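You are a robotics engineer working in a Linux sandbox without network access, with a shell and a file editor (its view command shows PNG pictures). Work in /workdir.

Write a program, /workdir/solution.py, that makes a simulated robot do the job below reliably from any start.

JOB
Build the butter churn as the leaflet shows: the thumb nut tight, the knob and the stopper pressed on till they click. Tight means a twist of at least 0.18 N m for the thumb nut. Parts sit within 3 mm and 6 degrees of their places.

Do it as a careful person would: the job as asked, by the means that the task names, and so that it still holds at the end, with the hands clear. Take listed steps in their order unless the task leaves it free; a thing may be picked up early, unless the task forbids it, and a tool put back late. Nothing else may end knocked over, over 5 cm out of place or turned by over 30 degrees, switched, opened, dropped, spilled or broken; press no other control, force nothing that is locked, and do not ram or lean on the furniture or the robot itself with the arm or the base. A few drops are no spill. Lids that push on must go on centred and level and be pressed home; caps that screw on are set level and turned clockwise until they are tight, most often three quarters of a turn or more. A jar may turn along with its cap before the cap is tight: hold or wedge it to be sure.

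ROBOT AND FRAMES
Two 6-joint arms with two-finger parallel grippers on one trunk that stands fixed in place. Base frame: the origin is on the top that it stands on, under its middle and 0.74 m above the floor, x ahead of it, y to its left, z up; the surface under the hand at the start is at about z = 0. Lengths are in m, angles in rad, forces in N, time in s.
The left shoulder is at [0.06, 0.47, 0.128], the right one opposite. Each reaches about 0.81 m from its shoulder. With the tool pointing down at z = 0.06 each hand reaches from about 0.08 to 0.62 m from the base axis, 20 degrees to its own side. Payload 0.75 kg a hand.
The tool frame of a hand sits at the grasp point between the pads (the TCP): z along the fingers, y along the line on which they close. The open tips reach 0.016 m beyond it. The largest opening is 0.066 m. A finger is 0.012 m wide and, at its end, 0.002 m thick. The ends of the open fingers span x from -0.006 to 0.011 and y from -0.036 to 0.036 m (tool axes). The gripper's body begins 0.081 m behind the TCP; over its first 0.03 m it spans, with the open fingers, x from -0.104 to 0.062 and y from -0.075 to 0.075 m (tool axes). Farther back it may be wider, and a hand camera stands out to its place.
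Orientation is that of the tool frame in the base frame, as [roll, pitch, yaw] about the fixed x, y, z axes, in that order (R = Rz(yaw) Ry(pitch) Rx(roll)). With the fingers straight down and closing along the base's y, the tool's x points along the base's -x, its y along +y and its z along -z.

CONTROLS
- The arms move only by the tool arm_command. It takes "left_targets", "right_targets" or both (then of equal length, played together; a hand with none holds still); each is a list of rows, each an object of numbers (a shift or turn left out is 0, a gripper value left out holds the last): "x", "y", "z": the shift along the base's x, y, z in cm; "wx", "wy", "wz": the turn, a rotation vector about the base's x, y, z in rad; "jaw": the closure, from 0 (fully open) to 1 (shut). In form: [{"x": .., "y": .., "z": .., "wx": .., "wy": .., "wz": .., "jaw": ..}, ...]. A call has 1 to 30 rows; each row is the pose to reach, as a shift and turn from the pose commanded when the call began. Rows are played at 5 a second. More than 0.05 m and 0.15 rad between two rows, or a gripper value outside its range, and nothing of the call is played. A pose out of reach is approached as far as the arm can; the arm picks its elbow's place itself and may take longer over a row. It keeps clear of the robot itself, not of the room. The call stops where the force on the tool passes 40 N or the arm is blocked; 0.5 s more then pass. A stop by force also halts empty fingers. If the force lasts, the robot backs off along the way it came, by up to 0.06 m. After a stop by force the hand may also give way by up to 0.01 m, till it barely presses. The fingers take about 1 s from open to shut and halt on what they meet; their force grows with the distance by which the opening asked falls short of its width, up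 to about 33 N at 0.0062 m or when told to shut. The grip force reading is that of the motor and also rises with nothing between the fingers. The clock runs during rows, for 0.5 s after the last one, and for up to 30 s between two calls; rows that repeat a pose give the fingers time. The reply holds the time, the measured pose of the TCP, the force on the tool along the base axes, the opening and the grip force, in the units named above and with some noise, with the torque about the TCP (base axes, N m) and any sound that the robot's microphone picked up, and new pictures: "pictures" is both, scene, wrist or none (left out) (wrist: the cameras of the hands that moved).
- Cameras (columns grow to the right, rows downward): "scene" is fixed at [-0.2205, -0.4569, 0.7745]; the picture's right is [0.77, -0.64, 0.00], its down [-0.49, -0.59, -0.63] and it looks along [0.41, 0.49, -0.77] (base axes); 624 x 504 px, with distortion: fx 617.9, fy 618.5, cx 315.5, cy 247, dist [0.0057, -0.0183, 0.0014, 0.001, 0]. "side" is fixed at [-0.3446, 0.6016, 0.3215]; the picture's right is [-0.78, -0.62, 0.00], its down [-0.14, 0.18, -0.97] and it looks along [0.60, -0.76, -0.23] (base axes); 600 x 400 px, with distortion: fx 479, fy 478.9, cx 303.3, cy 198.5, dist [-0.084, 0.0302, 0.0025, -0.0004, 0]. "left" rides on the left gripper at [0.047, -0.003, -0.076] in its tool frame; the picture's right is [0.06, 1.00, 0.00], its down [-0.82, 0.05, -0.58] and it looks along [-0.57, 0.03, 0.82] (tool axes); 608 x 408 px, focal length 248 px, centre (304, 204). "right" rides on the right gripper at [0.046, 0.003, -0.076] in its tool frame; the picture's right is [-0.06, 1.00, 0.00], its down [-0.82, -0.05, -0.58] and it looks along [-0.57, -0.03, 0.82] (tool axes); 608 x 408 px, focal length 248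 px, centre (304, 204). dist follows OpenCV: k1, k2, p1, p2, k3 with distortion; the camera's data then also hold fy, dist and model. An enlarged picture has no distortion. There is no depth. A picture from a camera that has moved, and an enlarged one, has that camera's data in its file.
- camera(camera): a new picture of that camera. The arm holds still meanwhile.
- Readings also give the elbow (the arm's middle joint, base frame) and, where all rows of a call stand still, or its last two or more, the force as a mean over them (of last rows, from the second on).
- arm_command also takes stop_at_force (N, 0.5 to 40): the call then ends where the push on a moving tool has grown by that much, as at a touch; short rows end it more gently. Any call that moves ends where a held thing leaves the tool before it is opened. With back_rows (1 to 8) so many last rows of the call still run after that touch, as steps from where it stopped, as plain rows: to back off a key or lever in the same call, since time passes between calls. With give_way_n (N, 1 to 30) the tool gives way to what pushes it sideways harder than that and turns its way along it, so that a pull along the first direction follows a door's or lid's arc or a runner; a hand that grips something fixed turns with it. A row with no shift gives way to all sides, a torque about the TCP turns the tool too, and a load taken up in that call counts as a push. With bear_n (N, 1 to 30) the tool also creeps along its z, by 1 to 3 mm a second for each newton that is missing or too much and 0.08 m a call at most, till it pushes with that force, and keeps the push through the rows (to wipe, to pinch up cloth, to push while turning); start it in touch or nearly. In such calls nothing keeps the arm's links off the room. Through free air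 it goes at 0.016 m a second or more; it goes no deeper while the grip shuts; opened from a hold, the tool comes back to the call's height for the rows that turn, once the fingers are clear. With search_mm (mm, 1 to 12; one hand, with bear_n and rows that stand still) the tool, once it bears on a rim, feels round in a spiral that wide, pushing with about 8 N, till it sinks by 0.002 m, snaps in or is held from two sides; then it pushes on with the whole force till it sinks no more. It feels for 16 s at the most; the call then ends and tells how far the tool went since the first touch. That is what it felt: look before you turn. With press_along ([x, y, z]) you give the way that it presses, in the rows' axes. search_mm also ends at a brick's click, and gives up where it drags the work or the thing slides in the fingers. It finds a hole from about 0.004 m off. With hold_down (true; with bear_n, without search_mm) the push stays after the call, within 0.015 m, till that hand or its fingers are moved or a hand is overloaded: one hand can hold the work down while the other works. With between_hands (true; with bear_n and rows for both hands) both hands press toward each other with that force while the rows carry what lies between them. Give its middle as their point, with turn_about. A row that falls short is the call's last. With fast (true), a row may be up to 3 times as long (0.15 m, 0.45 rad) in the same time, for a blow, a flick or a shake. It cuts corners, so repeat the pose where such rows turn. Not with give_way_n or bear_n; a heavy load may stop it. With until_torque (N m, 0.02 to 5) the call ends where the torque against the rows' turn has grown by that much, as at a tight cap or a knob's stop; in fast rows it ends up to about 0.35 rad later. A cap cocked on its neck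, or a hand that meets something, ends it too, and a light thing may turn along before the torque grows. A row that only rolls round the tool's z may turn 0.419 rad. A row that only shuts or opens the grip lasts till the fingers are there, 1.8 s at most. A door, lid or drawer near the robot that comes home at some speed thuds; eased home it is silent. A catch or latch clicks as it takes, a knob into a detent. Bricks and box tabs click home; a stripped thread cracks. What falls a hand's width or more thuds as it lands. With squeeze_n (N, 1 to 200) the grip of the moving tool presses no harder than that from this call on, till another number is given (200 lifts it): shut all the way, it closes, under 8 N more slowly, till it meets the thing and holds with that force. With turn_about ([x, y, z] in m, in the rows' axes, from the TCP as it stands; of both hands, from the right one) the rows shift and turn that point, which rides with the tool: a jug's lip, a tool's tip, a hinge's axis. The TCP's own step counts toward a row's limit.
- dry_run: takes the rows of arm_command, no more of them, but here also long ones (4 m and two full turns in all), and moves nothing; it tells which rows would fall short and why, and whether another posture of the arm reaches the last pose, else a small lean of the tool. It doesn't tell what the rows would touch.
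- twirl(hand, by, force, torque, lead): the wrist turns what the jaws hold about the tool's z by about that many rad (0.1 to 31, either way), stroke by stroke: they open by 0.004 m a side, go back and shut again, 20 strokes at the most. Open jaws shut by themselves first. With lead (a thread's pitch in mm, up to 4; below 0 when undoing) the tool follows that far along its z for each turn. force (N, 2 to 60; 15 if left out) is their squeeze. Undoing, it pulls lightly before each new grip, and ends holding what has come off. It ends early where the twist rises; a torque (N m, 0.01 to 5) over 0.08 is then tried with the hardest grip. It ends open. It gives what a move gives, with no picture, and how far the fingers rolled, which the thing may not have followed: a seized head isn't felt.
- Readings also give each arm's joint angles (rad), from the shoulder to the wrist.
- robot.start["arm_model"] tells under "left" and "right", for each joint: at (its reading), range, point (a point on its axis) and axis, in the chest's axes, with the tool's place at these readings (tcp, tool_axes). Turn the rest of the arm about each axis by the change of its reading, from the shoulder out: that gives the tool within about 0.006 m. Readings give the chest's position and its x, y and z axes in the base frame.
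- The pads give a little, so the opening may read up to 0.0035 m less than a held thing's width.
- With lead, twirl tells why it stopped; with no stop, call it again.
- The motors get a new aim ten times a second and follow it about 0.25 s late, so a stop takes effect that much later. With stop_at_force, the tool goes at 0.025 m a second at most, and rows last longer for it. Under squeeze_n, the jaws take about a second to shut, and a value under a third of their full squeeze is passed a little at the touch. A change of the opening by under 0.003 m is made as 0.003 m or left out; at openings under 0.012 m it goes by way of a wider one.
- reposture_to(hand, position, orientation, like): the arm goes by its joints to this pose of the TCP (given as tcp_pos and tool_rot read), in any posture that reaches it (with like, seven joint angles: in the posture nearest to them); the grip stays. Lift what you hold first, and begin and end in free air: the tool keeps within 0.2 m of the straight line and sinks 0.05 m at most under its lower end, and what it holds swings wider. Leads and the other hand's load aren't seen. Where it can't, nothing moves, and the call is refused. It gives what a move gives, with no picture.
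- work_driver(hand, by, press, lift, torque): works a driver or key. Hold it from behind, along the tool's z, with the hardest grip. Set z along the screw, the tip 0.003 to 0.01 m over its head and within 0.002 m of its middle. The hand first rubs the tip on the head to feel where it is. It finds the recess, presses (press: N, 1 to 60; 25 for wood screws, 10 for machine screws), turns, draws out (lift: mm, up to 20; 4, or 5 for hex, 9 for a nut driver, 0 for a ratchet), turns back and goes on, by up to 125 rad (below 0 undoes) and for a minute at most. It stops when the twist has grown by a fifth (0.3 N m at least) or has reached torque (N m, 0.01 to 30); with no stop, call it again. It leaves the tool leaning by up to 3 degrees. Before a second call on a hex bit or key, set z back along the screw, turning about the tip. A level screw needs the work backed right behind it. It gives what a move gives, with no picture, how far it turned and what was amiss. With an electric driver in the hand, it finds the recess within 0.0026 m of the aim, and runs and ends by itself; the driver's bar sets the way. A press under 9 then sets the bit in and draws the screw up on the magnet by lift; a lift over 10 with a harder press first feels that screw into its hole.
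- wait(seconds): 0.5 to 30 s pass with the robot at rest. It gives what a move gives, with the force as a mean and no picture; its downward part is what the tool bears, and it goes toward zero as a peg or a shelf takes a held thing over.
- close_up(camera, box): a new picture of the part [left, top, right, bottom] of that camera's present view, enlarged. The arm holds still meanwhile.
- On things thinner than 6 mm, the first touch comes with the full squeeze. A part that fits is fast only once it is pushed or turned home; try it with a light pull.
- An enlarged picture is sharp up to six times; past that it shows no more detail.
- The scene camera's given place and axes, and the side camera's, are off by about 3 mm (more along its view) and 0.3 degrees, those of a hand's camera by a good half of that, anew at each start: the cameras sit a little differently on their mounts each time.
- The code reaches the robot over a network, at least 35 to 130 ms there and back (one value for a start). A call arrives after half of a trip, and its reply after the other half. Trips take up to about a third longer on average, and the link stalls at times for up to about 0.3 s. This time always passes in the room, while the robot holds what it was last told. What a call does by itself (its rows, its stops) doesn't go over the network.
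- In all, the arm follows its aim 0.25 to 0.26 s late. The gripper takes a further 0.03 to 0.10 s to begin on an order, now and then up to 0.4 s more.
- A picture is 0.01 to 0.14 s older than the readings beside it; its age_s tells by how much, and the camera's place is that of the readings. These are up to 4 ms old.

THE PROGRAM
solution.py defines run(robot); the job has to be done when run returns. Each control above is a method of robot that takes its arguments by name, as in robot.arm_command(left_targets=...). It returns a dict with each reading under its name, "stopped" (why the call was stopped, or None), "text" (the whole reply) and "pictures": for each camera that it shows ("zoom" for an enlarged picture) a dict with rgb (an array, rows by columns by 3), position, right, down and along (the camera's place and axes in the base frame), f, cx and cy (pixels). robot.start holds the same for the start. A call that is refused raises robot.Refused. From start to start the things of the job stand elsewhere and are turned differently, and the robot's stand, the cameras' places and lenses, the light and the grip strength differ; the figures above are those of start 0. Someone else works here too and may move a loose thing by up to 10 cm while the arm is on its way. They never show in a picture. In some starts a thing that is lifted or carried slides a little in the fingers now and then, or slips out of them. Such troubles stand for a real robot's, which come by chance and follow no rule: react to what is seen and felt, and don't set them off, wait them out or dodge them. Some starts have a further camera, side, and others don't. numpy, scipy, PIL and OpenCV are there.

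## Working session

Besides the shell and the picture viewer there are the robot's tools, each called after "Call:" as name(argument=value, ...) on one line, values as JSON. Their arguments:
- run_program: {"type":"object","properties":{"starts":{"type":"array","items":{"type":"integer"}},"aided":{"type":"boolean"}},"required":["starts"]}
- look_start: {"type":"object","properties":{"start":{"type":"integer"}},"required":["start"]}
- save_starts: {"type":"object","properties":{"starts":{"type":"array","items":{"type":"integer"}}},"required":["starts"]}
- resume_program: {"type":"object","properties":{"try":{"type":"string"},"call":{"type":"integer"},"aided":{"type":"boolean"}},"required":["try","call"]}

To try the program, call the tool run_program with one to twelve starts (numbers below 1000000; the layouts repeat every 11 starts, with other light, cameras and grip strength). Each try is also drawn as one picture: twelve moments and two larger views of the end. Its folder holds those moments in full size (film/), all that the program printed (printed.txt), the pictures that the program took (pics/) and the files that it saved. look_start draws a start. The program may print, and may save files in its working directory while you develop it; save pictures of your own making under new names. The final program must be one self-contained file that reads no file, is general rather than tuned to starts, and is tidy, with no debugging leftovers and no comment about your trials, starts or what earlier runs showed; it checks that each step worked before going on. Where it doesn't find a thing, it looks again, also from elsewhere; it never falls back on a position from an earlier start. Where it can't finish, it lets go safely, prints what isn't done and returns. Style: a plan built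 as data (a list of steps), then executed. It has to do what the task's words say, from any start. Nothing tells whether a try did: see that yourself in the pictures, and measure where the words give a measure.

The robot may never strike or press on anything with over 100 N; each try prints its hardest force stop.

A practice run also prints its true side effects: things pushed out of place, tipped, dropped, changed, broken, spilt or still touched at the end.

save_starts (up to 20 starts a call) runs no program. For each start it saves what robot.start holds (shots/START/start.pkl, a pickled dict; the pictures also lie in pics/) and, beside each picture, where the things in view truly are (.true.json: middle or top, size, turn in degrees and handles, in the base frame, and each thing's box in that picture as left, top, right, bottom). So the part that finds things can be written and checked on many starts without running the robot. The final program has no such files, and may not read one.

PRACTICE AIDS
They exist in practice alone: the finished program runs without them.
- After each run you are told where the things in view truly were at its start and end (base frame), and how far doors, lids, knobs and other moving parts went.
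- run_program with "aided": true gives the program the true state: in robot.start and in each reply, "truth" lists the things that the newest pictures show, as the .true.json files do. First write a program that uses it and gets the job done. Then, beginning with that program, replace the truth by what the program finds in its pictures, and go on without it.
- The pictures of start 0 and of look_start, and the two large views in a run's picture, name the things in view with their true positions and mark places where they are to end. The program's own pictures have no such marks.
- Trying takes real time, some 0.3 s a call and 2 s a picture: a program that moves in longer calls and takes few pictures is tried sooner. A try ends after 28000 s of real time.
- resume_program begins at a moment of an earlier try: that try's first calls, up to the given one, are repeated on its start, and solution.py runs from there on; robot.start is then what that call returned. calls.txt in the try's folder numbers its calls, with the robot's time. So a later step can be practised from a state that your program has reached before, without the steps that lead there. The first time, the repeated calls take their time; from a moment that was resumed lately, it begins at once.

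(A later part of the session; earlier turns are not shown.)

```bash
cd /workdir; timeout 500 python3 crankgrip.py
```

```text
pre x y z sway lean | post | widths
w24 stays 39 
  mean [-1.3 -0.   5.4 -4.8 18.6 -1.1 -0.4  6.6 -3.5 18.9] 
  sd   [0.6 0.5 0.8 2.3 0.5 0.8 0.3 1.  1.7 1.3]
21 at once 14 
  mean [-1.4 -0.   5.  -4.8 17.2 -1.8 -0.   5.3 -2.1 18.7] 
  sd   [0.7 0.6 0.7 0.6 4.7 1.  0.1 1.1 1.1 5.1]
24->21 lift 18 
  mean [-1.2  0.2  5.6 -7.3 18.1  0.9  0.   7.2 -2.3 19.2] 
  sd   [0.6 0.7 0.7 0.7 0.5 1.1 0.1 1.3 0.5 1.6]
24->21 travel 4 
  mean [-1.1  0.1  4.9 -3.7 18.4 -1.2 -0.5  5.9 -4.3 19.4] 
  sd   [0.4 0.4 0.5 1.9 0.3 0.3 0.1 0.8 0.2 0.6]
[[ 20.  209.   -1.   -1.6   4.   -5.5  18.7   0.4   0.1   5.8  -2.3  18.9  24.   21.1   0. ]
 [ 21.  308.   -2.3  -0.2   6.2  -5.2  18.9   nan   nan   nan   nan   nan  23.8   0.4  65.9]
 [ 25.  700.   -1.6  -1.    5.3  -7.9  18.1   nan   nan   nan   nan   nan  24.8   0.    0. ]
 [ 26.  801.   -1.    0.3   5.1  -5.2  18.7  -0.7  -0.5   6.4  -4.7  19.4  23.8  23.8   0. ]]
```

```bash
cd /workdir; cp /tmp/alt/src/g_plan.py /tmp/alt/src/i_build.py src/; diff -r src /tmp/src_026; grep -H "SETBACK" runs/02[0-6]_start*/debug.txt | sed 's/runs.//; s/.debug.txt//' | grep -v "isn't seen under\|^020" | cut -c1-150 | head -60; ./mk.sh ""
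```

```text
diff -r src/g_plan.py /tmp/src_026/g_plan.py
71c71
< CRANK = Grip(3, 24, (24, 18, 12), (0, 10, 20, 25), 15, (0, 3, 6, 9), 33)
---
> CRANK = Grip(4, 24, (18, 24, 12, 6, 0), (-20, -10, 0, 10, 20), 5, (0, 5, 9, -5, -9))
diff -r src/i_build.py /tmp/src_026/i_build.py
156c156
<             options.append((0.5 * grip.leans.index(lean) + 0.3 * abs(sway) + abs(twist) + 2 * tried, stance, goals))
---
>             options.append((0.5 * grip.leans.index(lean) + 0.1 * abs(sway) + abs(twist) + 2 * tried, stance, goals))
021_start301:SETBACK upper dasher #232: the upper dasher isn't seen in the fingers
021_start302:SETBACK nut #600: the nut isn't seen on the shaft
021_start303:SETBACK bush #346: the bush sticks on its way down
021_start303:SETBACK bush #404: the bush doesn't go in
021_start303:SETBACK bush #438: the churn isn't where it is looked for
021_start303:SETBACK bush #471: the churn isn't where it is looked for
021_start303:SETBACK bush #577: the bush doesn't go in
021_start304:SETBACK stopper #410: the left arm can't reach [ 0.248 -0.042  0.2  ]
021_start304:SETBACK stopper #413: the left arm can't reach [ 0.248 -0.042  0.2  ]
021_start304:SETBACK stopper #416: the left arm can't reach [ 0.249 -0.042  0.2  ]
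021_start304:SETBACK stopper #419: the left arm can't reach [ 0.249 -0.042  0.2  ]
021_start304:SETBACK stopper #422: the left arm can't reach [ 0.249 -0.042  0.2  ]
021_start307:SETBACK stopper #373: the left arm can't reach [ 0.223 -0.047  0.201]
021_start307:SETBACK stopper #376: the left arm can't reach [ 0.223 -0.047  0.201]
021_start307:SETBACK stopper #379: the left arm can't reach [ 0.224 -0.047  0.201]
021_start307:SETBACK stopper #382: the left arm can't reach [ 0.224 -0.047  0.201]
021_start307:SETBACK stopper #385: the left arm can't reach [ 0.224 -0.047  0.201]
021_start308:SETBACK crank #395: the right arm fell short: stopped in row 7 (right hand): the held thing left the tool; the commanded pose is now the 
021_start309:SETBACK shaft #60: the shaft has slipped out
021_start309:SETBACK shaft #148: the shaft isn't found
021_start309:SETBACK shaft #236: the shaft isn't found
021_start309:SETBACK shaft #326: the shaft isn't found
021_start309:SETBACK shaft #418: the shaft isn't found
023_start503:SETBACK nut #551: the right arm can't reach [ 0.197 -0.037  0.181]
023_start503:SETBACK nut #619: the nut has slipped out of the fingers
023_start503:SETBACK nut #669: the nut has slipped out of the fingers
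023_start503:SETBACK nut #696: the left arm fell short: out of reach
024_start604:SETBACK stopper #403: the stopper doesn't go in
024_start604:SETBACK stopper #449: the stopper doesn't go in
024_start604:SETBACK stopper #539: the stopper doesn't go in
024_start604:SETBACK stopper #600: the stopper doesn't go in
024_start604:SETBACK stopper #671: the stopper doesn't go in
024_start604:SETBACK stopper #723: the stopper doesn't go in
025_start700:SETBACK crank #461: the right arm fell short: stopped in row 6 (right hand): the held thing left the tool; the commanded pose is now the 
025_start700:SETBACK knob #824: the knob isn't seen on the churn
025_start700:SETBACK knob #834: the knob isn't seen on the churn
025_start700:SETBACK knob #845: the knob isn't seen on the churn
025_start700:SETBACK knob #1000: the knob isn't found
025_start700:SETBACK knob #1158: the knob isn't found
025_start700:SETBACK knob #1316: the knob isn't found
025_start704:SETBACK knob #715: the churn isn't where it is looked for
025_start705:SETBACK upper dasher #208: the left arm fell short: stopped in row 7 (left hand): the held thing left the tool; the commanded pose is now
025_start705:SETBACK upper dasher #247: the upper dasher isn't found
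025_start705:SETBACK upper dasher #284: the upper dasher isn't found
025_start705:SETBACK upper dasher #323: the upper dasher isn't found
025_start705:SETBACK upper dasher #360: the upper dasher isn't found
025_start705:SETBACK upper dasher #398: the upper dasher isn't found
026_start801:SETBACK crank #362: the right arm fell short: stopped in row 10 (right hand): the held thing left the tool; the commanded pose is now the
026_start801:SETBACK crank #377: the crank isn't seen on the churn
026_start801:SETBACK crank #389: the crank isn't seen on the churn
026_start801:SETBACK knob #914: the knob isn't found
026_start801:SETBACK knob #1075: the knob isn't found
026_start801:SETBACK knob #1237: the knob isn't found
026_start801:SETBACK knob #1397: the knob isn't found
026_start801:SETBACK knob #1559: the knob isn't found
026_start801:SETBACK knob #1720: the knob isn't found
026_start801:SETBACK knob #1881: the knob isn't found
026_start801:SETBACK knob #2039: the knob isn't found
2035 solution.py
```

Call:
run_program(starts=[900,901,902,903,904,905,906,907,908,909,910,911])

```text
start 900: the program ran to its end; ended at 1008 s after 639 calls; force stops 0; side effects: none; picture: runs/027_start900/film.png
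truly, at the start (base frame, m): churn pot middle [0.198, -0.051, 0.058], turned -91.0 degrees; churn shaft middle [0.263, -0.306, 0.081], turned -88.0 degrees; wooden dasher middle [0.256, 0.233, 0.016], turned -92.0 degrees; blue spacer middle [0.26, -0.196, 0.011], turned -88.0 degrees; wooden dasher middle [0.24, 0.137, 0.016], turned -92.0 degrees; churn lid middle [0.118, 0.215, 0.018], turned -92.0 degrees; white bush middle [0.206, -0.252, 0.014], turned -88.0 degrees; red crank middle [0.079, -0.252, 0.016], turned -88.0 degrees; steel washer middle [0.141, -0.316, 0.016], turned -88.0 degrees; green stopper middle [0.149, 0.117, 0.016], turned -92.0 degrees; thumb nut middle [0.141, -0.249, 0.012], turned -88.0 degrees; black knob middle [0.145, -0.192, 0.021], turned -88.0 degrees; napkin middle [0.315, 0.443, 0.02], its own corners [[0.324, 0.457, 0.001], [0.218, 0.387, 0.003], [0.215, 0.483, 0.008], [0.319, 0.418, 0.054]], 19% lying open; shaft tray middle [0.171, -0.253, 0.011], turned -88.0 degrees; churn leaflet middle [0.484, -0.052, 0.133], turned -95.0 degrees; dasher tray middle [0.172, 0.188, 0.007], turned -92.0 degrees
truly, at the end (base frame, m): churn pot middle [0.197, -0.052, 0.058], turned -91.0 degrees; churn shaft middle [0.199, -0.052, 0.097], turned -50.0 degrees; wooden dasher middle [0.197, -0.051, 0.055], turned -50.0 degrees; wooden dasher middle [0.199, -0.052, 0.093], turned -50.0 degrees; churn lid middle [0.198, -0.052, 0.122], turned 13.0 degrees; white bush middle [0.199, -0.053, 0.134], turned -109.0 degrees; red crank middle [0.22, -0.069, 0.156], turned -38.0 degrees; steel washer middle [0.2, -0.053, 0.158], turned -68.0 degrees; green stopper middle [0.232, -0.045, 0.126], turned -50.0 degrees; thumb nut middle [0.2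, -0.054, 0.167], turned -128.0 degrees; black knob middle [0.243, -0.088, 0.17], turned -80.0 degrees; shaft tray middle [0.171, -0.253, 0.011], turned -88.0 degrees; dasher tray middle [0.172, 0.188, 0.007], turned -92.0 degrees; napkin middle [0.315, 0.443, 0.02], its own corners [[0.324, 0.457, 0.001], [0.218, 0.387, 0.003], [0.215, 0.483, 0.008], [0.319, 0.418, 0.054]], 19% lying open; churn leaflet middle [0.484, -0.052, 0.133], turned -95.0 degrees
end #639 t 1008.0

start 901: the program ran to its end; ended at 1272 s after 802 calls; force stops 0; side effects: none; picture: runs/027_start901/film.png
truly, at the start (base frame, m): churn pot middle [0.185, -0.053, 0.058], turned -92.0 degrees; churn shaft middle [0.272, -0.304, 0.081], turned -89.0 degrees; wooden dasher middle [0.248, 0.23, 0.016], turned -91.0 degrees; blue spacer middle [0.27, -0.194, 0.011], turned -89.0 degrees; wooden dasher middle [0.234, 0.134, 0.016], turned -91.0 degrees; churn lid middle [0.11, 0.21, 0.018], turned -91.0 degrees; white bush middle [0.216, -0.25, 0.014], turned -89.0 degrees; red crank middle [0.089, -0.248, 0.016], turned -89.0 degrees; steel washer middle [0.151, -0.313, 0.016], turned -89.0 degrees; green stopper middle [0.143, 0.112, 0.016], turned -91.0 degrees; thumb nut middle [0.151, -0.246, 0.012], turned -89.0 degrees; black knob middle [0.155, -0.189, 0.021], turned -89.0 degrees; churn leaflet middle [0.453, -0.044, 0.133], turned -94.0 degrees; dasher tray middle [0.165, 0.184, 0.007], turned -91.0 degrees; shaft tray middle [0.181, -0.25, 0.011], turned -89.0 degrees
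truly, at the end (base frame, m): churn pot middle [0.193, -0.055, 0.058], turned -90.0 degrees; churn shaft middle [0.194, -0.056, 0.097], turned -48.0 degrees; wooden dasher middle [0.194, -0.055, 0.055], turned -48.0 degrees; blue spacer middle [0.194, -0.055, 0.074], turned -5.0 degrees; wooden dasher middle [0.195, -0.055, 0.093], turned -50.0 degrees; churn lid middle [0.194, -0.056, 0.122], turned 17.0 degrees; white bush middle [0.195, -0.056, 0.134], turned -108.0 degrees; red crank middle [0.217, -0.071, 0.156], turned -36.0 degrees; steel washer middle [0.196, -0.056, 0.158], turned -58.0 degrees; green stopper middle [0.228, -0.045, 0.126], turned -51.0 degrees; thumb nut middle [0.196, -0.056, 0.167], turned -133.0 degrees; black knob middle [0.241, -0.089, 0.17], turned -53.0 degrees; shaft tray middle [0.181, -0.25, 0.011], turned -89.0 degrees; dasher tray middle [0.165, 0.184, 0.007], turned -91.0 degrees; napkin middle [0.315, 0.443, 0.02], its own corners [[0.324, 0.457, 0.001], [0.218, 0.387, 0.003], [0.215, 0.483, 0.008], [0.319, 0.418, 0.054]], 19% lying open; churn leaflet middle [0.453, -0.044, 0.133], turned -94.0 degrees
SLIDE right [189. -55. 116.] [14.  0.  0.]
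end #802 t 1272.4

start 902: the program ran to its end; ended at 1139 s after 717 calls; force stops 0; side effects: none; picture: runs/027_start902/film.png
truly, at the start (base frame, m): churn pot middle [0.19, -0.031, 0.058], turned -92.0 degrees; churn shaft middle [0.261, -0.317, 0.081], turned -91.0 degrees; wooden dasher middle [0.243, 0.229, 0.016], turned -92.0 degrees; blue spacer middle [0.263, -0.207, 0.011], turned -91.0 degrees; wooden dasher middle [0.227, 0.133, 0.016], turned -92.0 degrees; churn lid middle [0.105, 0.211, 0.018], turned -92.0 degrees; white bush middle [0.207, -0.261, 0.014], turned -91.0 degrees; red crank middle [0.08, -0.255, 0.016], turned -91.0 degrees; steel washer middle [0.139, -0.322, 0.016], turned -91.0 degrees; green stopper middle [0.136, 0.113, 0.016], turned -92.0 degrees; thumb nut middle [0.142, -0.255, 0.012], turned -91.0 degrees; black knob middle [0.148, -0.198, 0.021], turned -91.0 degrees; napkin middle [0.315, 0.443, 0.02], its own corners [[0.324, 0.457, 0.001], [0.218, 0.387, 0.003], [0.215, 0.483, 0.008], [0.319, 0.418, 0.054]], 19% lying open; shaft tray middle [0.172, -0.261, 0.011], turned -91.0 degrees; churn leaflet middle [0.449, -0.028, 0.133], turned -96.0 degrees; spice box middle [0.306, 0.397, -0.165], turned -90.0 degrees
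truly, at the end (base frame, m): churn pot middle [0.201, -0.027, 0.058], turned -97.0 degrees; churn shaft middle [0.203, -0.028, 0.097], turned -108.0 degrees; wooden dasher middle [0.202, -0.027, 0.055], turned -48.0 degrees; wooden dasher middle [0.203, -0.028, 0.093], turned -49.0 degrees; churn lid middle [0.203, -0.028, 0.122], turned 31.0 degrees; white bush middle [0.203, -0.028, 0.134], turned -109.0 degrees; red crank middle [0.225, -0.044, 0.156], turned -36.0 degrees; green stopper middle [0.233, -0.009, 0.126], turned -82.0 degrees; thumb nut middle [0.204, -0.029, 0.167], turned -127.0 degrees; black knob middle [0.249, -0.061, 0.17], turned -89.0 degrees; shaft tray middle [0.171, -0.262, 0.011], turned -91.0 degrees; dasher tray middle [0.159, 0.184, 0.007], turned -92.0 degrees; napkin middle [0.315, 0.443, 0.02], its own corners [[0.324, 0.457, 0.001], [0.218, 0.387, 0.003], [0.215, 0.483, 0.008], [0.319, 0.418, 0.054]], 19% lying open; churn leaflet middle [0.449, -0.028, 0.133], turned -96.0 degrees; spice box middle [0.306, 0.397, -0.165], turned -90.0 degrees
SLIDE right [186. -29. 116.] [17.  0.  0.]
end #717 t 1138.9

start 903: the program ran to its end; ended at 1044 s after 673 calls; force stops 0; side effects: none; picture: runs/027_start903/film.png
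truly, at the start (base frame, m): churn pot middle [0.19, -0.036, 0.058], turned -80.0 degrees; churn shaft middle [0.26, -0.311, 0.081], turned -88.0 degrees; wooden dasher middle [0.249, 0.24, 0.016], turned -86.0 degrees; blue spacer middle [0.257, -0.201, 0.011], turned -88.0 degrees; wooden dasher middle [0.243, 0.143, 0.016], turned -86.0 degrees; churn lid middle [0.114, 0.208, 0.018], turned -86.0 degrees; white bush middle [0.204, -0.258, 0.014], turned -88.0 degrees; red crank middle [0.077, -0.257, 0.016], turned -88.0 degrees; steel washer middle [0.139, -0.322, 0.016], turned -88.0 degrees; green stopper middle [0.155, 0.113, 0.016], turned -86.0 degrees; thumb nut middle [0.139, -0.255, 0.012], turned -88.0 degrees; black knob middle [0.142, -0.198, 0.021], turned -88.0 degrees; churn leaflet middle [0.474, -0.049, 0.133], turned -86.0 degrees; dasher tray middle [0.17, 0.186, 0.007], turned -86.0 degrees; shaft tray middle [0.169, -0.259, 0.011], turned -88.0 degrees
truly, at the end (base frame, m): churn pot middle [0.203, -0.039, 0.058], turned -80.0 degrees; churn shaft middle [0.205, -0.04, 0.097], turned -45.0 degrees; wooden dasher middle [0.204, -0.039, 0.055], turned -45.0 degrees; wooden dasher middle [0.205, -0.039, 0.093], turned 14.0 degrees; churn lid middle [0.205, -0.04, 0.122], turned 29.0 degrees; white bush middle [0.205, -0.04, 0.134], turned -104.0 degrees; red crank middle [0.227, -0.055, 0.156], turned -33.0 degrees; steel washer middle [0.206, -0.04, 0.158], turned -53.0 degrees; green stopper middle [0.235, -0.022, 0.126], turned -73.0 degrees; thumb nut middle [0.206, -0.041, 0.167], turned -122.0 degrees; black knob middle [0.252, -0.071, 0.17], turned -93.0 degrees; shaft tray middle [0.169, -0.259, 0.011], turned -88.0 degrees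; dasher tray middle [0.17, 0.186, 0.007], turned -86.0 degrees; napkin middle [0.315, 0.443, 0.02], its own corners [[0.324, 0.457, 0.001], [0.218, 0.387, 0.003], [0.215, 0.483, 0.008], [0.319, 0.418, 0.054]], 19% lying open; churn leaflet middle [0.474, -0.049, 0.133], turned -86.0 degrees; spice box middle [0.306, 0.397, -0.165], turned -90.0 degrees
SLIDE right [186. -34. 116.] [17.  0.  0.]
end #673 t 1044.4

start 904: the program ran to its end; ended at 1058 s after 682 calls; force stops 0; side effects: none; picture: runs/027_start904/film.png
truly, at the start (base frame, m): churn pot middle [0.201, -0.04, 0.058], turned -78.0 degrees; churn shaft middle [0.277, -0.304, 0.081], turned -90.0 degrees; wooden dasher middle [0.253, 0.222, 0.016], turned -95.0 degrees; blue spacer middle [0.277, -0.194, 0.011], turned -90.0 degrees; wooden dasher middle [0.233, 0.128, 0.016], turned -95.0 degrees; churn lid middle [0.115, 0.212, 0.018], turned -95.0 degrees; white bush middle [0.222, -0.249, 0.014], turned -90.0 degrees; red crank middle [0.095, -0.244, 0.016], turned -90.0 degrees; steel washer middle [0.154, -0.311, 0.016], turned -90.0 degrees; green stopper middle [0.141, 0.112, 0.016], turned -95.0 degrees; thumb nut middle [0.157, -0.244, 0.012], turned -90.0 degrees; black knob middle [0.162, -0.187, 0.021], turned -90.0 degrees; churn leaflet middle [0.459, -0.034, 0.133], turned -86.0 degrees; dasher tray middle [0.167, 0.182, 0.007], turned -95.0 degrees; shaft tray middle [0.187, -0.249, 0.011], turned -90.0 degrees; turmeric cup middle [0.224, 0.06, -0.155], turned -90.0 degrees
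truly, at the end (base frame, m): churn pot middle [0.2, -0.04, 0.058], turned -78.0 degrees; churn shaft middle [0.202, -0.041, 0.097], turned -46.0 degrees; wooden dasher middle [0.201, -0.04, 0.055], turned -39.0 degrees; blue spacer middle [0.202, -0.041, 0.074], turned -15.0 degrees; wooden dasher middle [0.202, -0.041, 0.093], turned 15.0 degrees; churn lid middle [0.202, -0.041, 0.122], turned 35.0 degrees; white bush middle [0.202, -0.041, 0.134], turned -107.0 degrees; red crank middle [0.225, -0.056, 0.156], turned -34.0 degrees; green stopper middle [0.231, -0.02, 0.126], turned -73.0 degrees; thumb nut middle [0.204, -0.042, 0.167], turned -131.0 degrees; black knob middle [0.249, -0.072, 0.17], turned -72.0 degrees; shaft tray middle [0.186, -0.25, 0.011], turned -91.0 degrees; dasher tray middle [0.167, 0.182, 0.007], turned -95.0 degrees; napkin middle [0.315, 0.443, 0.02], its own corners [[0.324, 0.457, 0.001], [0.218, 0.387, 0.003], [0.215, 0.483, 0.008], [0.319, 0.418, 0.054]], 19% lying open; churn leaflet middle [0.459, -0.034, 0.133], turned -86.0 degrees; rose petal cup middle [0.224, 0.224, -0.155], turned -90.0 degrees
end #682 t 1058.2

start 905: the program ran to its end; ended at 1139 s after 749 calls; force stops 0; side effects: none; picture: runs/027_start905/film.png
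truly, at the start (base frame, m): churn pot middle [0.17, -0.044, 0.058], turned -74.0 degrees; churn shaft middle [0.255, -0.327, 0.081], turned -95.0 degrees; wooden dasher middle [0.243, 0.233, 0.016], turned -91.0 degrees; blue spacer middle [0.265, -0.218, 0.011], turned -95.0 degrees; wooden dasher middle [0.229, 0.137, 0.016], turned -91.0 degrees; churn lid middle [0.105, 0.212, 0.018], turned -91.0 degrees; white bush middle [0.205, -0.268, 0.014], turned -95.0 degrees; red crank middle [0.079, -0.252, 0.016], turned -95.0 degrees; steel washer middle [0.133, -0.323, 0.016], turned -95.0 degrees; green stopper middle [0.139, 0.114, 0.016], turned -91.0 degrees; thumb nut middle [0.141, -0.257, 0.012], turned -95.0 degrees; black knob middle [0.151, -0.2, 0.021], turned -95.0 degrees; napkin middle [0.315, 0.443, 0.02], its own corners [[0.324, 0.457, 0.001], [0.218, 0.387, 0.003], [0.215, 0.483, 0.008], [0.319, 0.418, 0.054]], 19% lying open; shaft tray middle [0.171, -0.264, 0.011], turned -95.0 degrees; churn leaflet middle [0.481, -0.033, 0.133], turned -83.0 degrees; dasher tray middle [0.16, 0.186, 0.007], turned -91.0 degrees
truly, at the end (base frame, m): churn pot middle [0.206, -0.048, 0.058], turned -75.0 degrees; churn shaft middle [0.207, -0.049, 0.097], turned -108.0 degrees; wooden dasher middle [0.206, -0.049, 0.055], turned 13.0 degrees; wooden dasher middle [0.207, -0.05, 0.093], turned -48.0 degrees; churn lid middle [0.207, -0.049, 0.122], turned 8.0 degrees; white bush middle [0.207, -0.049, 0.134], turned -137.0 degrees; red crank middle [0.229, -0.065, 0.156], turned -36.0 degrees; green stopper middle [0.242, -0.044, 0.126], turned -43.0 degrees; thumb nut middle [0.209, -0.05, 0.167], turned 137.0 degrees; black knob middle [0.254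, -0.082, 0.17], turned -99.0 degrees; shaft tray middle [0.17, -0.265, 0.011], turned -95.0 degrees; dasher tray middle [0.16, 0.186, 0.007], turned -91.0 degrees; napkin middle [0.315, 0.443, 0.02], its own corners [[0.324, 0.457, 0.001], [0.218, 0.387, 0.003], [0.215, 0.483, 0.008], [0.319, 0.418, 0.054]], 19% lying open; churn leaflet middle [0.481, -0.033, 0.133], turned -83.0 degrees
SLIDE right [164. -39. 116.] [39.  0.  0.]
SETBACK crank #424: the right arm fell short: out of reach
end #749 t 1139.3

start 906: the program ran to its end; ended at 1133 s after 736 calls; force stops 0; side effects: none; picture: runs/027_start906/film.png
truly, at the start (base frame, m): churn pot middle [0.196, -0.047, 0.058], turned -100.0 degrees; churn shaft middle [0.256, -0.321, 0.081], turned -92.0 degrees; wooden dasher middle [0.257, 0.24, 0.016], turned -89.0 degrees; blue spacer middle [0.26, -0.211, 0.011], turned -92.0 degrees; wooden dasher middle [0.246, 0.144, 0.016], turned -89.0 degrees; churn lid middle [0.12, 0.215, 0.018], turned -89.0 degrees; white bush middle [0.203, -0.264, 0.014], turned -92.0 degrees; red crank middle [0.076, -0.255, 0.016], turned -92.0 degrees; steel washer middle [0.134, -0.323, 0.016], turned -92.0 degrees; green stopper middle [0.157, 0.119, 0.016], turned -89.0 degrees; thumb nut middle [0.138, -0.257, 0.012], turned -92.0 degrees; black knob middle [0.146, -0.2, 0.021], turned -92.0 degrees; napkin middle [0.315, 0.443, 0.02], its own corners [[0.324, 0.457, 0.001], [0.218, 0.387, 0.003], [0.215, 0.483, 0.008], [0.319, 0.418, 0.054]], 19% lying open; shaft tray middle [0.168, -0.263, 0.011], turned -92.0 degrees; churn leaflet middle [0.48, -0.058, 0.133], turned -88.0 degrees; dasher tray middle [0.176, 0.191, 0.007], turned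 -89.0 degrees
truly, at the end (base frame, m): churn pot middle [0.196, -0.048, 0.058], turned -100.0 degrees; churn shaft middle [0.197, -0.049, 0.097], turned -108.0 degrees; wooden dasher middle [0.196, -0.048, 0.055], turned -48.0 degrees; wooden dasher middle [0.197, -0.049, 0.093], turned -48.0 degrees; churn lid middle [0.196, -0.05, 0.122], turned 17.0 degrees; white bush middle [0.197, -0.05, 0.134], turned -107.0 degrees; red crank middle [0.219, -0.065, 0.156], turned -36.0 degrees; steel washer middle [0.198, -0.05, 0.158], turned -75.0 degrees; green stopper middle [0.23, -0.039, 0.126], turned -43.0 degrees; thumb nut middle [0.198, -0.05, 0.167], turned 116.0 degrees; black knob middle [0.243, -0.082, 0.17], turned -77.0 degrees; shaft tray middle [0.168, -0.263, 0.011], turned -92.0 degrees; dasher tray middle [0.176, 0.191, 0.007], turned -89.0 degrees; napkin middle [0.315, 0.443, 0.02], its own corners [[0.324, 0.457, 0.001], [0.218, 0.387, 0.003], [0.215, 0.483, 0.008], [0.319, 0.418, 0.054]], 19% lying open; churn leaflet middle [0.48, -0.058, 0.133], turned -88.0 degrees
end #736 t 1132.5

start 907: the program ran to its end; ended at 1082 s after 713 calls; force stops 0; side effects: none; picture: runs/027_start907/film.png
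truly, at the start (base frame, m): churn pot middle [0.202, -0.045, 0.058], turned -81.0 degrees; churn shaft middle [0.275, -0.311, 0.081], turned -92.0 degrees; wooden dasher middle [0.255, 0.23, 0.016], turned -90.0 degrees; blue spacer middle [0.28, -0.201, 0.011], turned -92.0 degrees; wooden dasher middle [0.243, 0.134, 0.016], turned -90.0 degrees; churn lid middle [0.118, 0.207, 0.018], turned -90.0 degrees; white bush middle [0.223, -0.254, 0.014], turned -92.0 degrees; red crank middle [0.096, -0.245, 0.016], turned -92.0 degrees; steel washer middle [0.153, -0.314, 0.016], turned -92.0 degrees; green stopper middle [0.153, 0.11, 0.016], turned -90.0 degrees; thumb nut middle [0.158, -0.247, 0.012], turned -92.0 degrees; black knob middle [0.165, -0.19, 0.021], turned -92.0 degrees; churn leaflet middle [0.453, -0.022, 0.133], turned -93.0 degrees; dasher tray middle [0.173, 0.182, 0.007], turned -90.0 degrees; shaft tray middle [0.188, -0.253, 0.011], turned -92.0 degrees
truly, at the end (base frame, m): churn pot middle [0.202, -0.046, 0.058], turned -82.0 degrees; churn shaft middle [0.204, -0.046, 0.097], turned -43.0 degrees; wooden dasher middle [0.202, -0.046, 0.055], turned -43.0 degrees; blue spacer middle [0.202, -0.046, 0.074], turned 0.0 degrees; wooden dasher middle [0.203, -0.046, 0.093], turned -103.0 degrees; churn lid middle [0.203, -0.046, 0.122], turned 29.0 degrees; white bush middle [0.204, -0.046, 0.134], turned -107.0 degrees; red crank middle [0.227, -0.06, 0.156], turned -32.0 degrees; steel washer middle [0.205, -0.047, 0.158], turned -62.0 degrees; green stopper middle [0.234, -0.029, 0.126], turned -43.0 degrees; thumb nut middle [0.205, -0.047, 0.167], turned 165.0 degrees; black knob middle [0.252, -0.075, 0.17], turned -76.0 degrees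; shaft tray middle [0.187, -0.252, 0.011], turned -92.0 degrees; dasher tray middle [0.173, 0.182, 0.007], turned -90.0 degrees; napkin middle [0.315, 0.443, 0.02], its own corners [[0.324, 0.457, 0.001], [0.218, 0.387, 0.003], [0.215, 0.483, 0.008], [0.319, 0.418, 0.054]], 19% lying open; churn leaflet middle [0.453, -0.022, 0.133], turned -93.0 degrees
SETBACK crank #407: the right arm fell short: stopped in row 6 (right hand): the held thing left the tool; the commanded pose is now the measured one
end #713 t 1081.5

start 908: the program ran to its end; ended at 1213 s after 775 calls; force stops 0; side effects: none; picture: runs/027_start908/film.png
truly, at the start (base frame, m): churn pot middle [0.195, -0.045, 0.058], turned -70.0 degrees; churn shaft middle [0.26, -0.314, 0.081], turned -89.0 degrees; wooden dasher middle [0.242, 0.242, 0.016], turned -89.0 degrees; blue spacer middle [0.257, -0.204, 0.011], turned -89.0 degrees; wooden dasher middle [0.232, 0.145, 0.016], turned -89.0 degrees; churn lid middle [0.106, 0.216, 0.018], turned -89.0 degrees; white bush middle [0.204, -0.261, 0.014], turned -89.0 degrees; red crank middle [0.076, -0.26, 0.016], turned -89.0 degrees; steel washer middle [0.138, -0.324, 0.016], turned -89.0 degrees; green stopper middle [0.142, 0.12, 0.016], turned -89.0 degrees; thumb nut middle [0.138, -0.257, 0.012], turned -89.0 degrees; black knob middle [0.142, -0.2, 0.021], turned -89.0 degrees; churn leaflet middle [0.464, -0.069, 0.133], turned -99.0 degrees; dasher tray middle [0.161, 0.192, 0.007], turned -89.0 degrees; shaft tray middle [0.169, -0.262, 0.011], turned -89.0 degrees
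truly, at the end (base frame, m): churn pot middle [0.2, -0.055, 0.058], turned -72.0 degrees; churn shaft middle [0.201, -0.055, 0.097], turned -109.0 degrees; wooden dasher middle [0.2, -0.055, 0.055], turned -50.0 degrees; wooden dasher middle [0.201, -0.055, 0.093], turned -49.0 degrees; churn lid middle [0.201, -0.055, 0.122], turned 25.0 degrees; white bush middle [0.201, -0.055, 0.134], turned -102.0 degrees; red crank middle [0.223, -0.072, 0.156], turned -37.0 degrees; steel washer middle [0.203, -0.056, 0.158], turned -76.0 degrees; green stopper middle [0.233, -0.041, 0.126], turned -40.0 degrees; thumb nut middle [0.203, -0.056, 0.167], turned -127.0 degrees; black knob middle [0.246, -0.089, 0.17], turned -77.0 degrees; shaft tray middle [0.168, -0.262, 0.011], turned -89.0 degrees; dasher tray middle [0.161, 0.192, 0.007], turned -89.0 degrees; napkin middle [0.315, 0.443, 0.02], its own corners [[0.324, 0.457, 0.001], [0.218, 0.387, 0.003], [0.215, 0.483, 0.008], [0.319, 0.418, 0.054]], 19% lying open; churn leaflet middle [0.464, -0.069, 0.133], turned -99.0 degrees
SETBACK lower dasher #155: the lower dasher doesn't go in
end #775 t 1213.4

start 909: the program ran to its end; ended at 664 s after 536 calls; force stops 0; side effects: none; picture: runs/027_start909/film.png
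truly, at the start (base frame, m): churn pot middle [0.202, -0.053, 0.058], turned -84.0 degrees; churn shaft middle [0.257, -0.328, 0.081], turned -93.0 degrees; wooden dasher middle [0.255, 0.23, 0.016], turned -90.0 degrees; blue spacer middle [0.262, -0.218, 0.011], turned -93.0 degrees; wooden dasher middle [0.243, 0.134, 0.016], turned -90.0 degrees; churn lid middle [0.118, 0.207, 0.018], turned -90.0 degrees; white bush middle [0.205, -0.27, 0.014], turned -93.0 degrees; red crank middle [0.078, -0.26, 0.016], turned -93.0 degrees; steel washer middle [0.135, -0.329, 0.016], turned -93.0 degrees; green stopper middle [0.153, 0.11, 0.016], turned -90.0 degrees; thumb nut middle [0.14, -0.262, 0.012], turned -93.0 degrees; black knob middle [0.148, -0.205, 0.021], turned -93.0 degrees; churn leaflet middle [0.457, -0.077, 0.133], turned -90.0 degrees; dasher tray middle [0.173, 0.182, 0.007], turned -90.0 degrees; shaft tray middle [0.17, -0.269, 0.011], turned -93.0 degrees
truly, at the end (base frame, m): churn pot middle [0.211, -0.058, 0.058], turned -80.0 degrees; churn shaft middle [0.211, -0.058, 0.097], turned -119.0 degrees; wooden dasher middle [0.211, -0.057, 0.055], turned -59.0 degrees; blue spacer middle [0.211, -0.058, 0.074], turned -29.0 degrees; wooden dasher middle [0.21, -0.058, 0.093], turned 1.0 degrees; churn lid middle [0.21, -0.058, 0.122], turned 32.0 degrees; white bush middle [0.21, -0.058, 0.134], turned -106.0 degrees; red crank middle [0.224, -0.081, 0.155], turned -59.0 degrees; steel washer middle [0.211, -0.059, 0.159], turned -95.0 degrees; green stopper middle [0.24, -0.039, 0.126], turned -46.0 degrees; thumb nut middle [0.114, -0.295, 0.012], turned -82.0 degrees; black knob middle [0.148, -0.206, 0.021], turned -93.0 degrees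; shaft tray middle [0.17, -0.269, 0.011], turned -93.0 degrees; dasher tray middle [0.173, 0.182, 0.007], turned -90.0 degrees; napkin middle [0.315, 0.443, 0.02], its own corners [[0.324, 0.457, 0.001], [0.218, 0.387, 0.003], [0.215, 0.483, 0.008], [0.319, 0.418, 0.054]], 19% lying open; churn leaflet middle [0.457, -0.077, 0.133], turned -90.0 degrees
SLIDE right [188. -42. 116.] [15.  0.  0.]
SETBACK crank #402: the right arm fell short: out of reach
SETBACK nut #498: the right arm fell short: stopped in row 8 (right hand): the held thing left the tool; the commanded pose is now the measured one
SETBACK nut #507: no pose of the right hand suits the nut
SETBACK nut #511: no pose of the right hand suits the nut
SETBACK nut #515: no pose of the right hand suits the nut
SETBACK nut #519: no pose of the right hand suits the nut
SETBACK nut #523: no pose of the right hand suits the nut
SETBACK nut #527: no pose of the right hand suits the nut
SETBACK nut #531: no pose of the right hand suits the nut
Not done: nut, knob (no pose of the right hand suits the nut).
end #536 t 664.1

start 910: the program ran to its end; ended at 1050 s after 706 calls; force stops 0; side effects: none; picture: runs/027_start910/film.png
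truly, at the start (base frame, m): churn pot middle [0.17, -0.037, 0.058], turned -115.0 degrees; churn shaft middle [0.262, -0.311, 0.081], turned -92.0 degrees; wooden dasher middle [0.238, 0.238, 0.016], turned -90.0 degrees; blue spacer middle [0.265, -0.201, 0.011], turned -92.0 degrees; wooden dasher middle [0.226, 0.142, 0.016], turned -90.0 degrees; churn lid middle [0.101, 0.215, 0.018], turned -90.0 degrees; white bush middle [0.208, -0.255, 0.014], turned -92.0 degrees; red crank middle [0.082, -0.246, 0.016], turned -92.0 degrees; steel washer middle [0.14, -0.314, 0.016], turned -92.0 degrees; green stopper middle [0.136, 0.118, 0.016], turned -90.0 degrees; thumb nut middle [0.144, -0.248, 0.012], turned -92.0 degrees; black knob middle [0.15, -0.191, 0.021], turned -92.0 degrees; churn leaflet middle [0.451, -0.037, 0.133], turned -84.0 degrees; dasher tray middle [0.156, 0.19, 0.007], turned -90.0 degrees; shaft tray middle [0.173, -0.254, 0.011], turned -92.0 degrees
truly, at the end (base frame, m): churn pot middle [0.201, -0.038, 0.058], turned -115.0 degrees; churn shaft middle [0.202, -0.039, 0.097], turned -48.0 degrees; wooden dasher middle [0.201, -0.038, 0.055], turned -49.0 degrees; blue spacer middle [0.201, -0.038, 0.074], turned -8.0 degrees; wooden dasher middle [0.202, -0.039, 0.093], turned -48.0 degrees; churn lid middle [0.202, -0.038, 0.122], turned 12.0 degrees; white bush middle [0.203, -0.039, 0.134], turned -109.0 degrees; red crank middle [0.224, -0.055, 0.156], turned -37.0 degrees; steel washer middle [0.204, -0.039, 0.158], turned -66.0 degrees; green stopper middle [0.236, -0.031, 0.126], turned -74.0 degrees; thumb nut middle [0.204, -0.039, 0.167], turned -151.0 degrees; black knob middle [0.248, -0.073, 0.17], turned -91.0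 degrees; shaft tray middle [0.173, -0.254, 0.011], turned -92.0 degrees; dasher tray middle [0.156, 0.19, 0.007], turned -90.0 degrees; napkin middle [0.315, 0.443, 0.02], its own corners [[0.324, 0.457, 0.001], [0.218, 0.387, 0.003], [0.215, 0.483, 0.008], [0.319, 0.418, 0.054]], 19% lying open; churn leaflet middle [0.451, -0.037, 0.133], turned -84.0 degrees
SLIDE right [166. -34. 116.] [37.  0.  0.]
end #706 t 1050.1

start 911: the program ran to its end; ended at 1086 s after 727 calls; force stops 0; side effects: none; picture: runs/027_start911/film.png
truly, at the start (base frame, m): churn pot middle [0.198, -0.051, 0.058], turned -91.0 degrees; churn shaft middle [0.263, -0.306, 0.081], turned -88.0 degrees; wooden dasher middle [0.256, 0.233, 0.016], turned -92.0 degrees; blue spacer middle [0.26, -0.196, 0.011], turned -88.0 degrees; wooden dasher middle [0.24, 0.137, 0.016], turned -92.0 degrees; churn lid middle [0.118, 0.215, 0.018], turned -92.0 degrees; white bush middle [0.206, -0.252, 0.014], turned -88.0 degrees; red crank middle [0.079, -0.252, 0.016], turned -88.0 degrees; steel washer middle [0.141, -0.316, 0.016], turned -88.0 degrees; green stopper middle [0.149, 0.117, 0.016], turned -92.0 degrees; thumb nut middle [0.141, -0.249, 0.012], turned -88.0 degrees; black knob middle [0.145, -0.192, 0.021], turned -88.0 degrees; napkin middle [0.315, 0.443, 0.02], its own corners [[0.324, 0.457, 0.001], [0.218, 0.387, 0.003], [0.215, 0.483, 0.008], [0.319, 0.418, 0.054]], 19% lying open; shaft tray middle [0.171, -0.253, 0.011], turned -88.0 degrees; churn leaflet middle [0.484, -0.052, 0.133], turned -95.0 degrees; dasher tray middle [0.172, 0.188, 0.007], turned -92.0 degrees
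truly, at the end (base frame, m): churn pot middle [0.197, -0.051, 0.058], turned -92.0 degrees; churn shaft middle [0.198, -0.052, 0.097], turned -44.0 degrees; wooden dasher middle [0.197, -0.051, 0.055], turned -47.0 degrees; blue spacer middle [0.198, -0.051, 0.074], turned -4.0 degrees; wooden dasher middle [0.198, -0.052, 0.093], turned -44.0 degrees; churn lid middle [0.198, -0.052, 0.122], turned 12.0 degrees; white bush middle [0.198, -0.052, 0.134], turned -105.0 degrees; red crank middle [0.221, -0.067, 0.156], turned -32.0 degrees; steel washer middle [0.199, -0.053, 0.158], turned -55.0 degrees; green stopper middle [0.232, -0.045, 0.126], turned -50.0 degrees; thumb nut middle [0.199, -0.053, 0.167], turned -124.0 degrees; black knob middle [0.246, -0.083, 0.17], turned -73.0 degrees; shaft tray middle [0.171, -0.253, 0.011], turned -88.0 degrees; dasher tray middle [0.172, 0.188, 0.007], turned -92.0 degrees; napkin middle [0.315, 0.443, 0.02], its own corners [[0.324, 0.457, 0.001], [0.218, 0.387, 0.003], [0.215, 0.483, 0.008], [0.319, 0.418, 0.054]], 19% lying open; churn leaflet middle [0.484, -0.052, 0.133], turned -95.0 degrees
end #727 t 1085.7
```

```bash
cd /workdir; for s in 905 909; do echo "--- $s"; awk '/== crank/,/== washer/' runs/027_start$s/debug.txt | head -42 | cut -c1-150; done; echo --- 909 nut; awk '/== nut/,0' runs/027_start909/debug.txt | head -50 | cut -c1-150
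```

```text
--- 905
== crank #410 t 548.7 offsets [ 0.   0.2  0.1  1.5  0.8 -0.2]
     #418 crank s20 0.74/436 d [-1.   0.3 -1.1]
     #418 crank s2 0.74/436 d [-0.   0.  -0.2]
    dip -4.7 -> -7.4 dq [  1 -33   1   0  -1  -4]
    dip 2.9 -> 4.4 dq [-2 17  0 -7  5  5]
    trim [-2.4  3.3] -> [0.5 0.3] in 1
     #423 crank s5 0.70/434 d [ 0.5 -0.2  0.4]
   align tol 2.5 miss [ 0.9 -0.5] above -0.2 rot [-0.2 -0.3  0. ]
SETBACK crank #424: the right arm fell short: out of reach
== crank #427 t 568.9 offsets [ 0.   0.2  0.1  1.5  0.8 -0.2]
     #437 crank s20 0.71/451 d [-0.5  0.1 -0.2]
     #437 crank s2 0.71/452 d [-0.  -0.  -0.1]
    trim [ 1.8 -0.1] -> [-0.7  0.1] in 1
     #440 crank s5 0.69/458 d [ 0.3 -0.1 -0.1]
   align tol 2.5 miss [ 0.1 -0.3] above -0.7 rot [-0.1  0.5 -0.6]
    trim [-0.9 -0.9] -> [-0.4 -0.3] in 2
     #444 crank s5 0.70/461 d [ 0.1  0.3 -0.4]
   align tol 1.2 miss [-0.1 -0.6] above 0.7 rot [0.1 0.3 0.1]
     #447 held crank s2 0.74/315 d [ 0.8 -0.3  0. ]
     #447 held crank s6 0.72/256 d [ 0.8 -0.5 -1. ]
     #447 held crank s6 0.72/257 d [ 0.8 -0.5  3.8]
     #447 held crank s6 0.72/256 d [ 0.8 -0.6  8.6]
     #447 held crank s6 0.73/318 d [ 0.7 -0.7 13.2]
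     #447 held crank s6 0.71/260 d [ 0.8 -0.6 18.3]
     #447 held crank s6 0.72/256 d [ 0.2 -0.7 -1.1]
     #447 held crank s6 0.75/312 d [ 1.3 -0.3 -0.6]
     #447 held crank s6 0.72/256 d [ 0.5  0.3 -1.4]
     #447 held crank s6 0.74/315 d [ 1.  -1.2 -0.4]
     #452 lid s25 0.79/318 d [ 7.9  9.4 -1.4]
     #452 lid s2 0.79/318 d [ 0. -0. -0.]
     #453 shaft s3 0.71/259 d [-0.5  0.8  0.4]
    trim [-1.3 -0.6] -> [ 0.5 -0.1] in 1
     #458 held crank s2 0.61/254 d [-0.1 -0.1 -0. ]
     #458 held crank s6 0.68/212 d [-0.  0. -0.]
     #458 held crank s6 0.68/212 d [-0.   0.   4.9]
     #458 held crank s6 0.68/212 d [-0.  -0.   9.8]
     #458 held crank s6 0.68/211 d [-0.  -0.  14.8]
     #458 held crank s6 0.42/302 d [-0.4 -0.5  7.1]
     #458 held crank s6 0.68/212 d [-0.4 -0.5  0.1]
     #458 held crank s6 0.62/245 d [ 0.3  0.5 -0. ]
     #458 held crank s6 0.68/212 d [-0.8  0.5 -0.4]
     #458 held crank s6 0.62/242 d [ 0.6 -0.4  0.4]
--- 909
== crank #388 t 507.2 offsets [-0.  -0.3  0.2  5.1  0.6 -1.5]
     #396 crank s20 0.74/443 d [ 0.9 -1.5 -1.1]
     #396 crank s2 0.74/436 d [-0.   0.  -0.2]
    dip -4.2 -> -6.8 dq [ -7 -29   0  10   0 -12]
    dip 2.8 -> 3.8 dq [-1 18 -1  1  0  5]
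    trim [-1.6  1.9] -> [-0.1  0.4] in 1
     #401 crank s5 0.72/434 d [ 0.4 -0.1  0.2]
   align tol 2.5 miss [0.6 0.3] above -0.6 rot [-0.  -0.4  0.9]
SETBACK crank #402: the right arm fell short: out of reach
== crank #405 t 526.7 offsets [ 0.  -0.2  0.   5.   0.7 -1.6]
     #413 crank s20 0.73/439 d [-0.4  0.1 -0.2]
     #413 crank s2 0.73/439 d [-0.  -0.  -0.1]
    trim [-0.6 -0.6] -> [-0.6 -0.6] in 0
     #415 crank s5 0.71/455 d [0.1 0.1 0.1]
   align tol 2.5 miss [-0.3 -0.1] above -1.6 rot [-0.   0.1 -0.5]
    trim [ 0.3 -0.3] -> [ 0.3 -0.3] in 0
     #417 crank s5 0.70/455 d [-0.1  0.1 -0.5]
   align tol 1.2 miss [0.6 0.3] above 0.5 rot [ 0.2  0.3 -0.3]
     #420 held crank s2 0.73/318 d [0.3 0.6 0. ]
     #420 held crank s6 0.76/327 d [ 0.3  0.6 -0.7]
     #420 held crank s6 0.76/329 d [0.3 0.5 4.1]
     #420 held crank s6 0.76/328 d [0.3 0.5 9. ]
     #420 held crank s6 0.75/326 d [ 0.3  0.5 13.8]
     #420 held crank s6 0.50/354 d [0.1 0.2 7.5]
     #420 held crank s6 0.71/260 d [-0.3  0.3 -0.7]
     #420 held crank s6 0.75/319 d [ 1.   0.8 -0.6]
     #420 held crank s6 0.72/261 d [-0.   1.5 -1. ]
     #420 held crank s6 0.75/321 d [ 0.7 -0.2 -0.2]
     #425 lid s25 0.74/268 d [-16.1   8.3  -1.5]
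     #425 lid s2 0.74/267 d [ 0.  0. -0.]
     #426 shaft s3 0.67/348 d [0.8 0.3 0.2]
    dip -2.5 -> 0.2 dq [1 0 0 0 1 1]
    dip -2.7 -> -1.5 dq [ 0 -2 -2  0  5  1]
    trim [0.1 0.4] -> [0.1 0.4] in 0
     #432 held crank s2 0.69/240 d [-0.1  0.1  0.1]
     #432 shaft s4 0.74/78 d [ 0.3  0.  -0. ]
   align tol 1.5 miss [0.1 0.7] above -0.2 rot [ 0.7 -0.3  0.6]
    dip 2.5 -> 1.7 dq [ 0  3  2  1 -2 -2]
    trim [-0.2 -0.8] -> [-0.1  0.4] in 2
     #437 held crank s2 0.65/241 d [0.  0.1 0.1]
     #437 shaft s4 0.56/129 d [ 0.1 -0.   0.1]
   align tol 0.8 miss [-0.3  0.5] above 4.5 rot [ 0.5 -0.1 -0.1]
--- 909 nut
== nut #479 t 609.9 offsets [ 0.  -0.3  0.   5.1  0.8 -1.7]
     #485 nut s20 0.81/269 d [ 0.2 -0.7 -1.9]
     #485 nut s2 0.81/270 d [ 0. -0. -0.]
    trim [-1.2 -0.3] -> [-1.2 -0.3] in 0
     #487 nut s5 0.84/266 d [0.3 0.1 0.1]
   align tol 2.5 miss [-1.  -0.2] above 0.3 rot [-0.1  0.1 -0.1]
    trim [ 1.3 -0.7] -> [0.5 0.2] in 2
     #491 nut s5 0.86/262 d [ 0.1 -0.1 -0.1]
   align tol 1.2 miss [0.8 0.4] above -0.6 rot [ 0.2 -0.1  0.5]
     #494 held nut s2 0.84/210 d [-0.1 -0.  -0.1]
     #494 held nut s6 0.84/211 d [-0.1 -0.  -0.1]
     #494 held nut s6 0.83/210 d [-0.1 -0.   4.9]
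     #494 held nut s6 0.84/210 d [-0.8 -0.8 -0. ]
     #494 held nut s6 0.84/211 d [0.6 0.8 0. ]
     #494 held nut s6 0.84/210 d [-0.9  0.7 -0. ]
     #494 held nut s6 0.84/210 d [ 0.7 -0.7 -0. ]
   #498 STOPPED stopped in row 8 (right hand): the held thing left the tool; the commanded pose is now the measured one
   #498 SOUND thud
SETBACK nut #498: the right arm fell short: stopped in row 8 (right hand): the held thing left the tool; the commanded pose is now the measured one
    dip 0.0 -> 0.1 dq [  -4    1    0    9    0 -628]
== nut #501 t 636.5 offsets [ 0.  -0.2 -0.   5.1  0.8 -1.7]
== survey right #502
     #506 nut s4 0.72/279 d [0.  0.3 2.4]
     #507 knob s4 0.79/244 d [-0.1 -0.5  2.5]
SETBACK nut #507: no pose of the right hand suits the nut
    dip 0.0 -> -0.3 dq [ -2   0   0   3   1 -17]
== nut #510 t 642.4 offsets [ 0.  -0.3  0.   5.1  0.8 -1.7]
SETBACK nut #511: no pose of the right hand suits the nut
    dip 0.0 -> -0.1 dq [-2  1 -1  2  1 -1]
== nut #514 t 645.7 offsets [ 0.  -0.3  0.   5.1  0.8 -1.7]
SETBACK nut #515: no pose of the right hand suits the nut
    dip 0.0 -> -0.1 dq [-1 -1  1  1 -1  1]
== nut #518 t 649.0 offsets [ 0.  -0.3  0.   5.1  0.8 -1.7]
SETBACK nut #519: no pose of the right hand suits the nut
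    dip 0.0 -> -0.1 dq [-1  0  0  0  0  0]
== nut #522 t 652.3 offsets [ 0.  -0.3  0.   5.1  0.8 -1.7]
SETBACK nut #523: no pose of the right hand suits the nut
    dip 0.0 -> -0.1 dq [0 0 0 0 0 0]
== nut #526 t 655.6 offsets [ 0.  -0.3  0.   5.1  0.8 -1.7]
SETBACK nut #527: no pose of the right hand suits the nut
    dip 0.0 -> -0.1 dq [0 0 0 0 0 0]
== nut #530 t 658.9 offsets [ 0.  -0.3  0.   5.1  0.8 -1.7]
SETBACK nut #531: no pose of the right hand suits the nut
    dip 0.0 -> -0.1 dq [0 0 0 0 0 0]
Not done: nut, knob (no pose of the right hand suits the nut).
end #536 t 664.1
```

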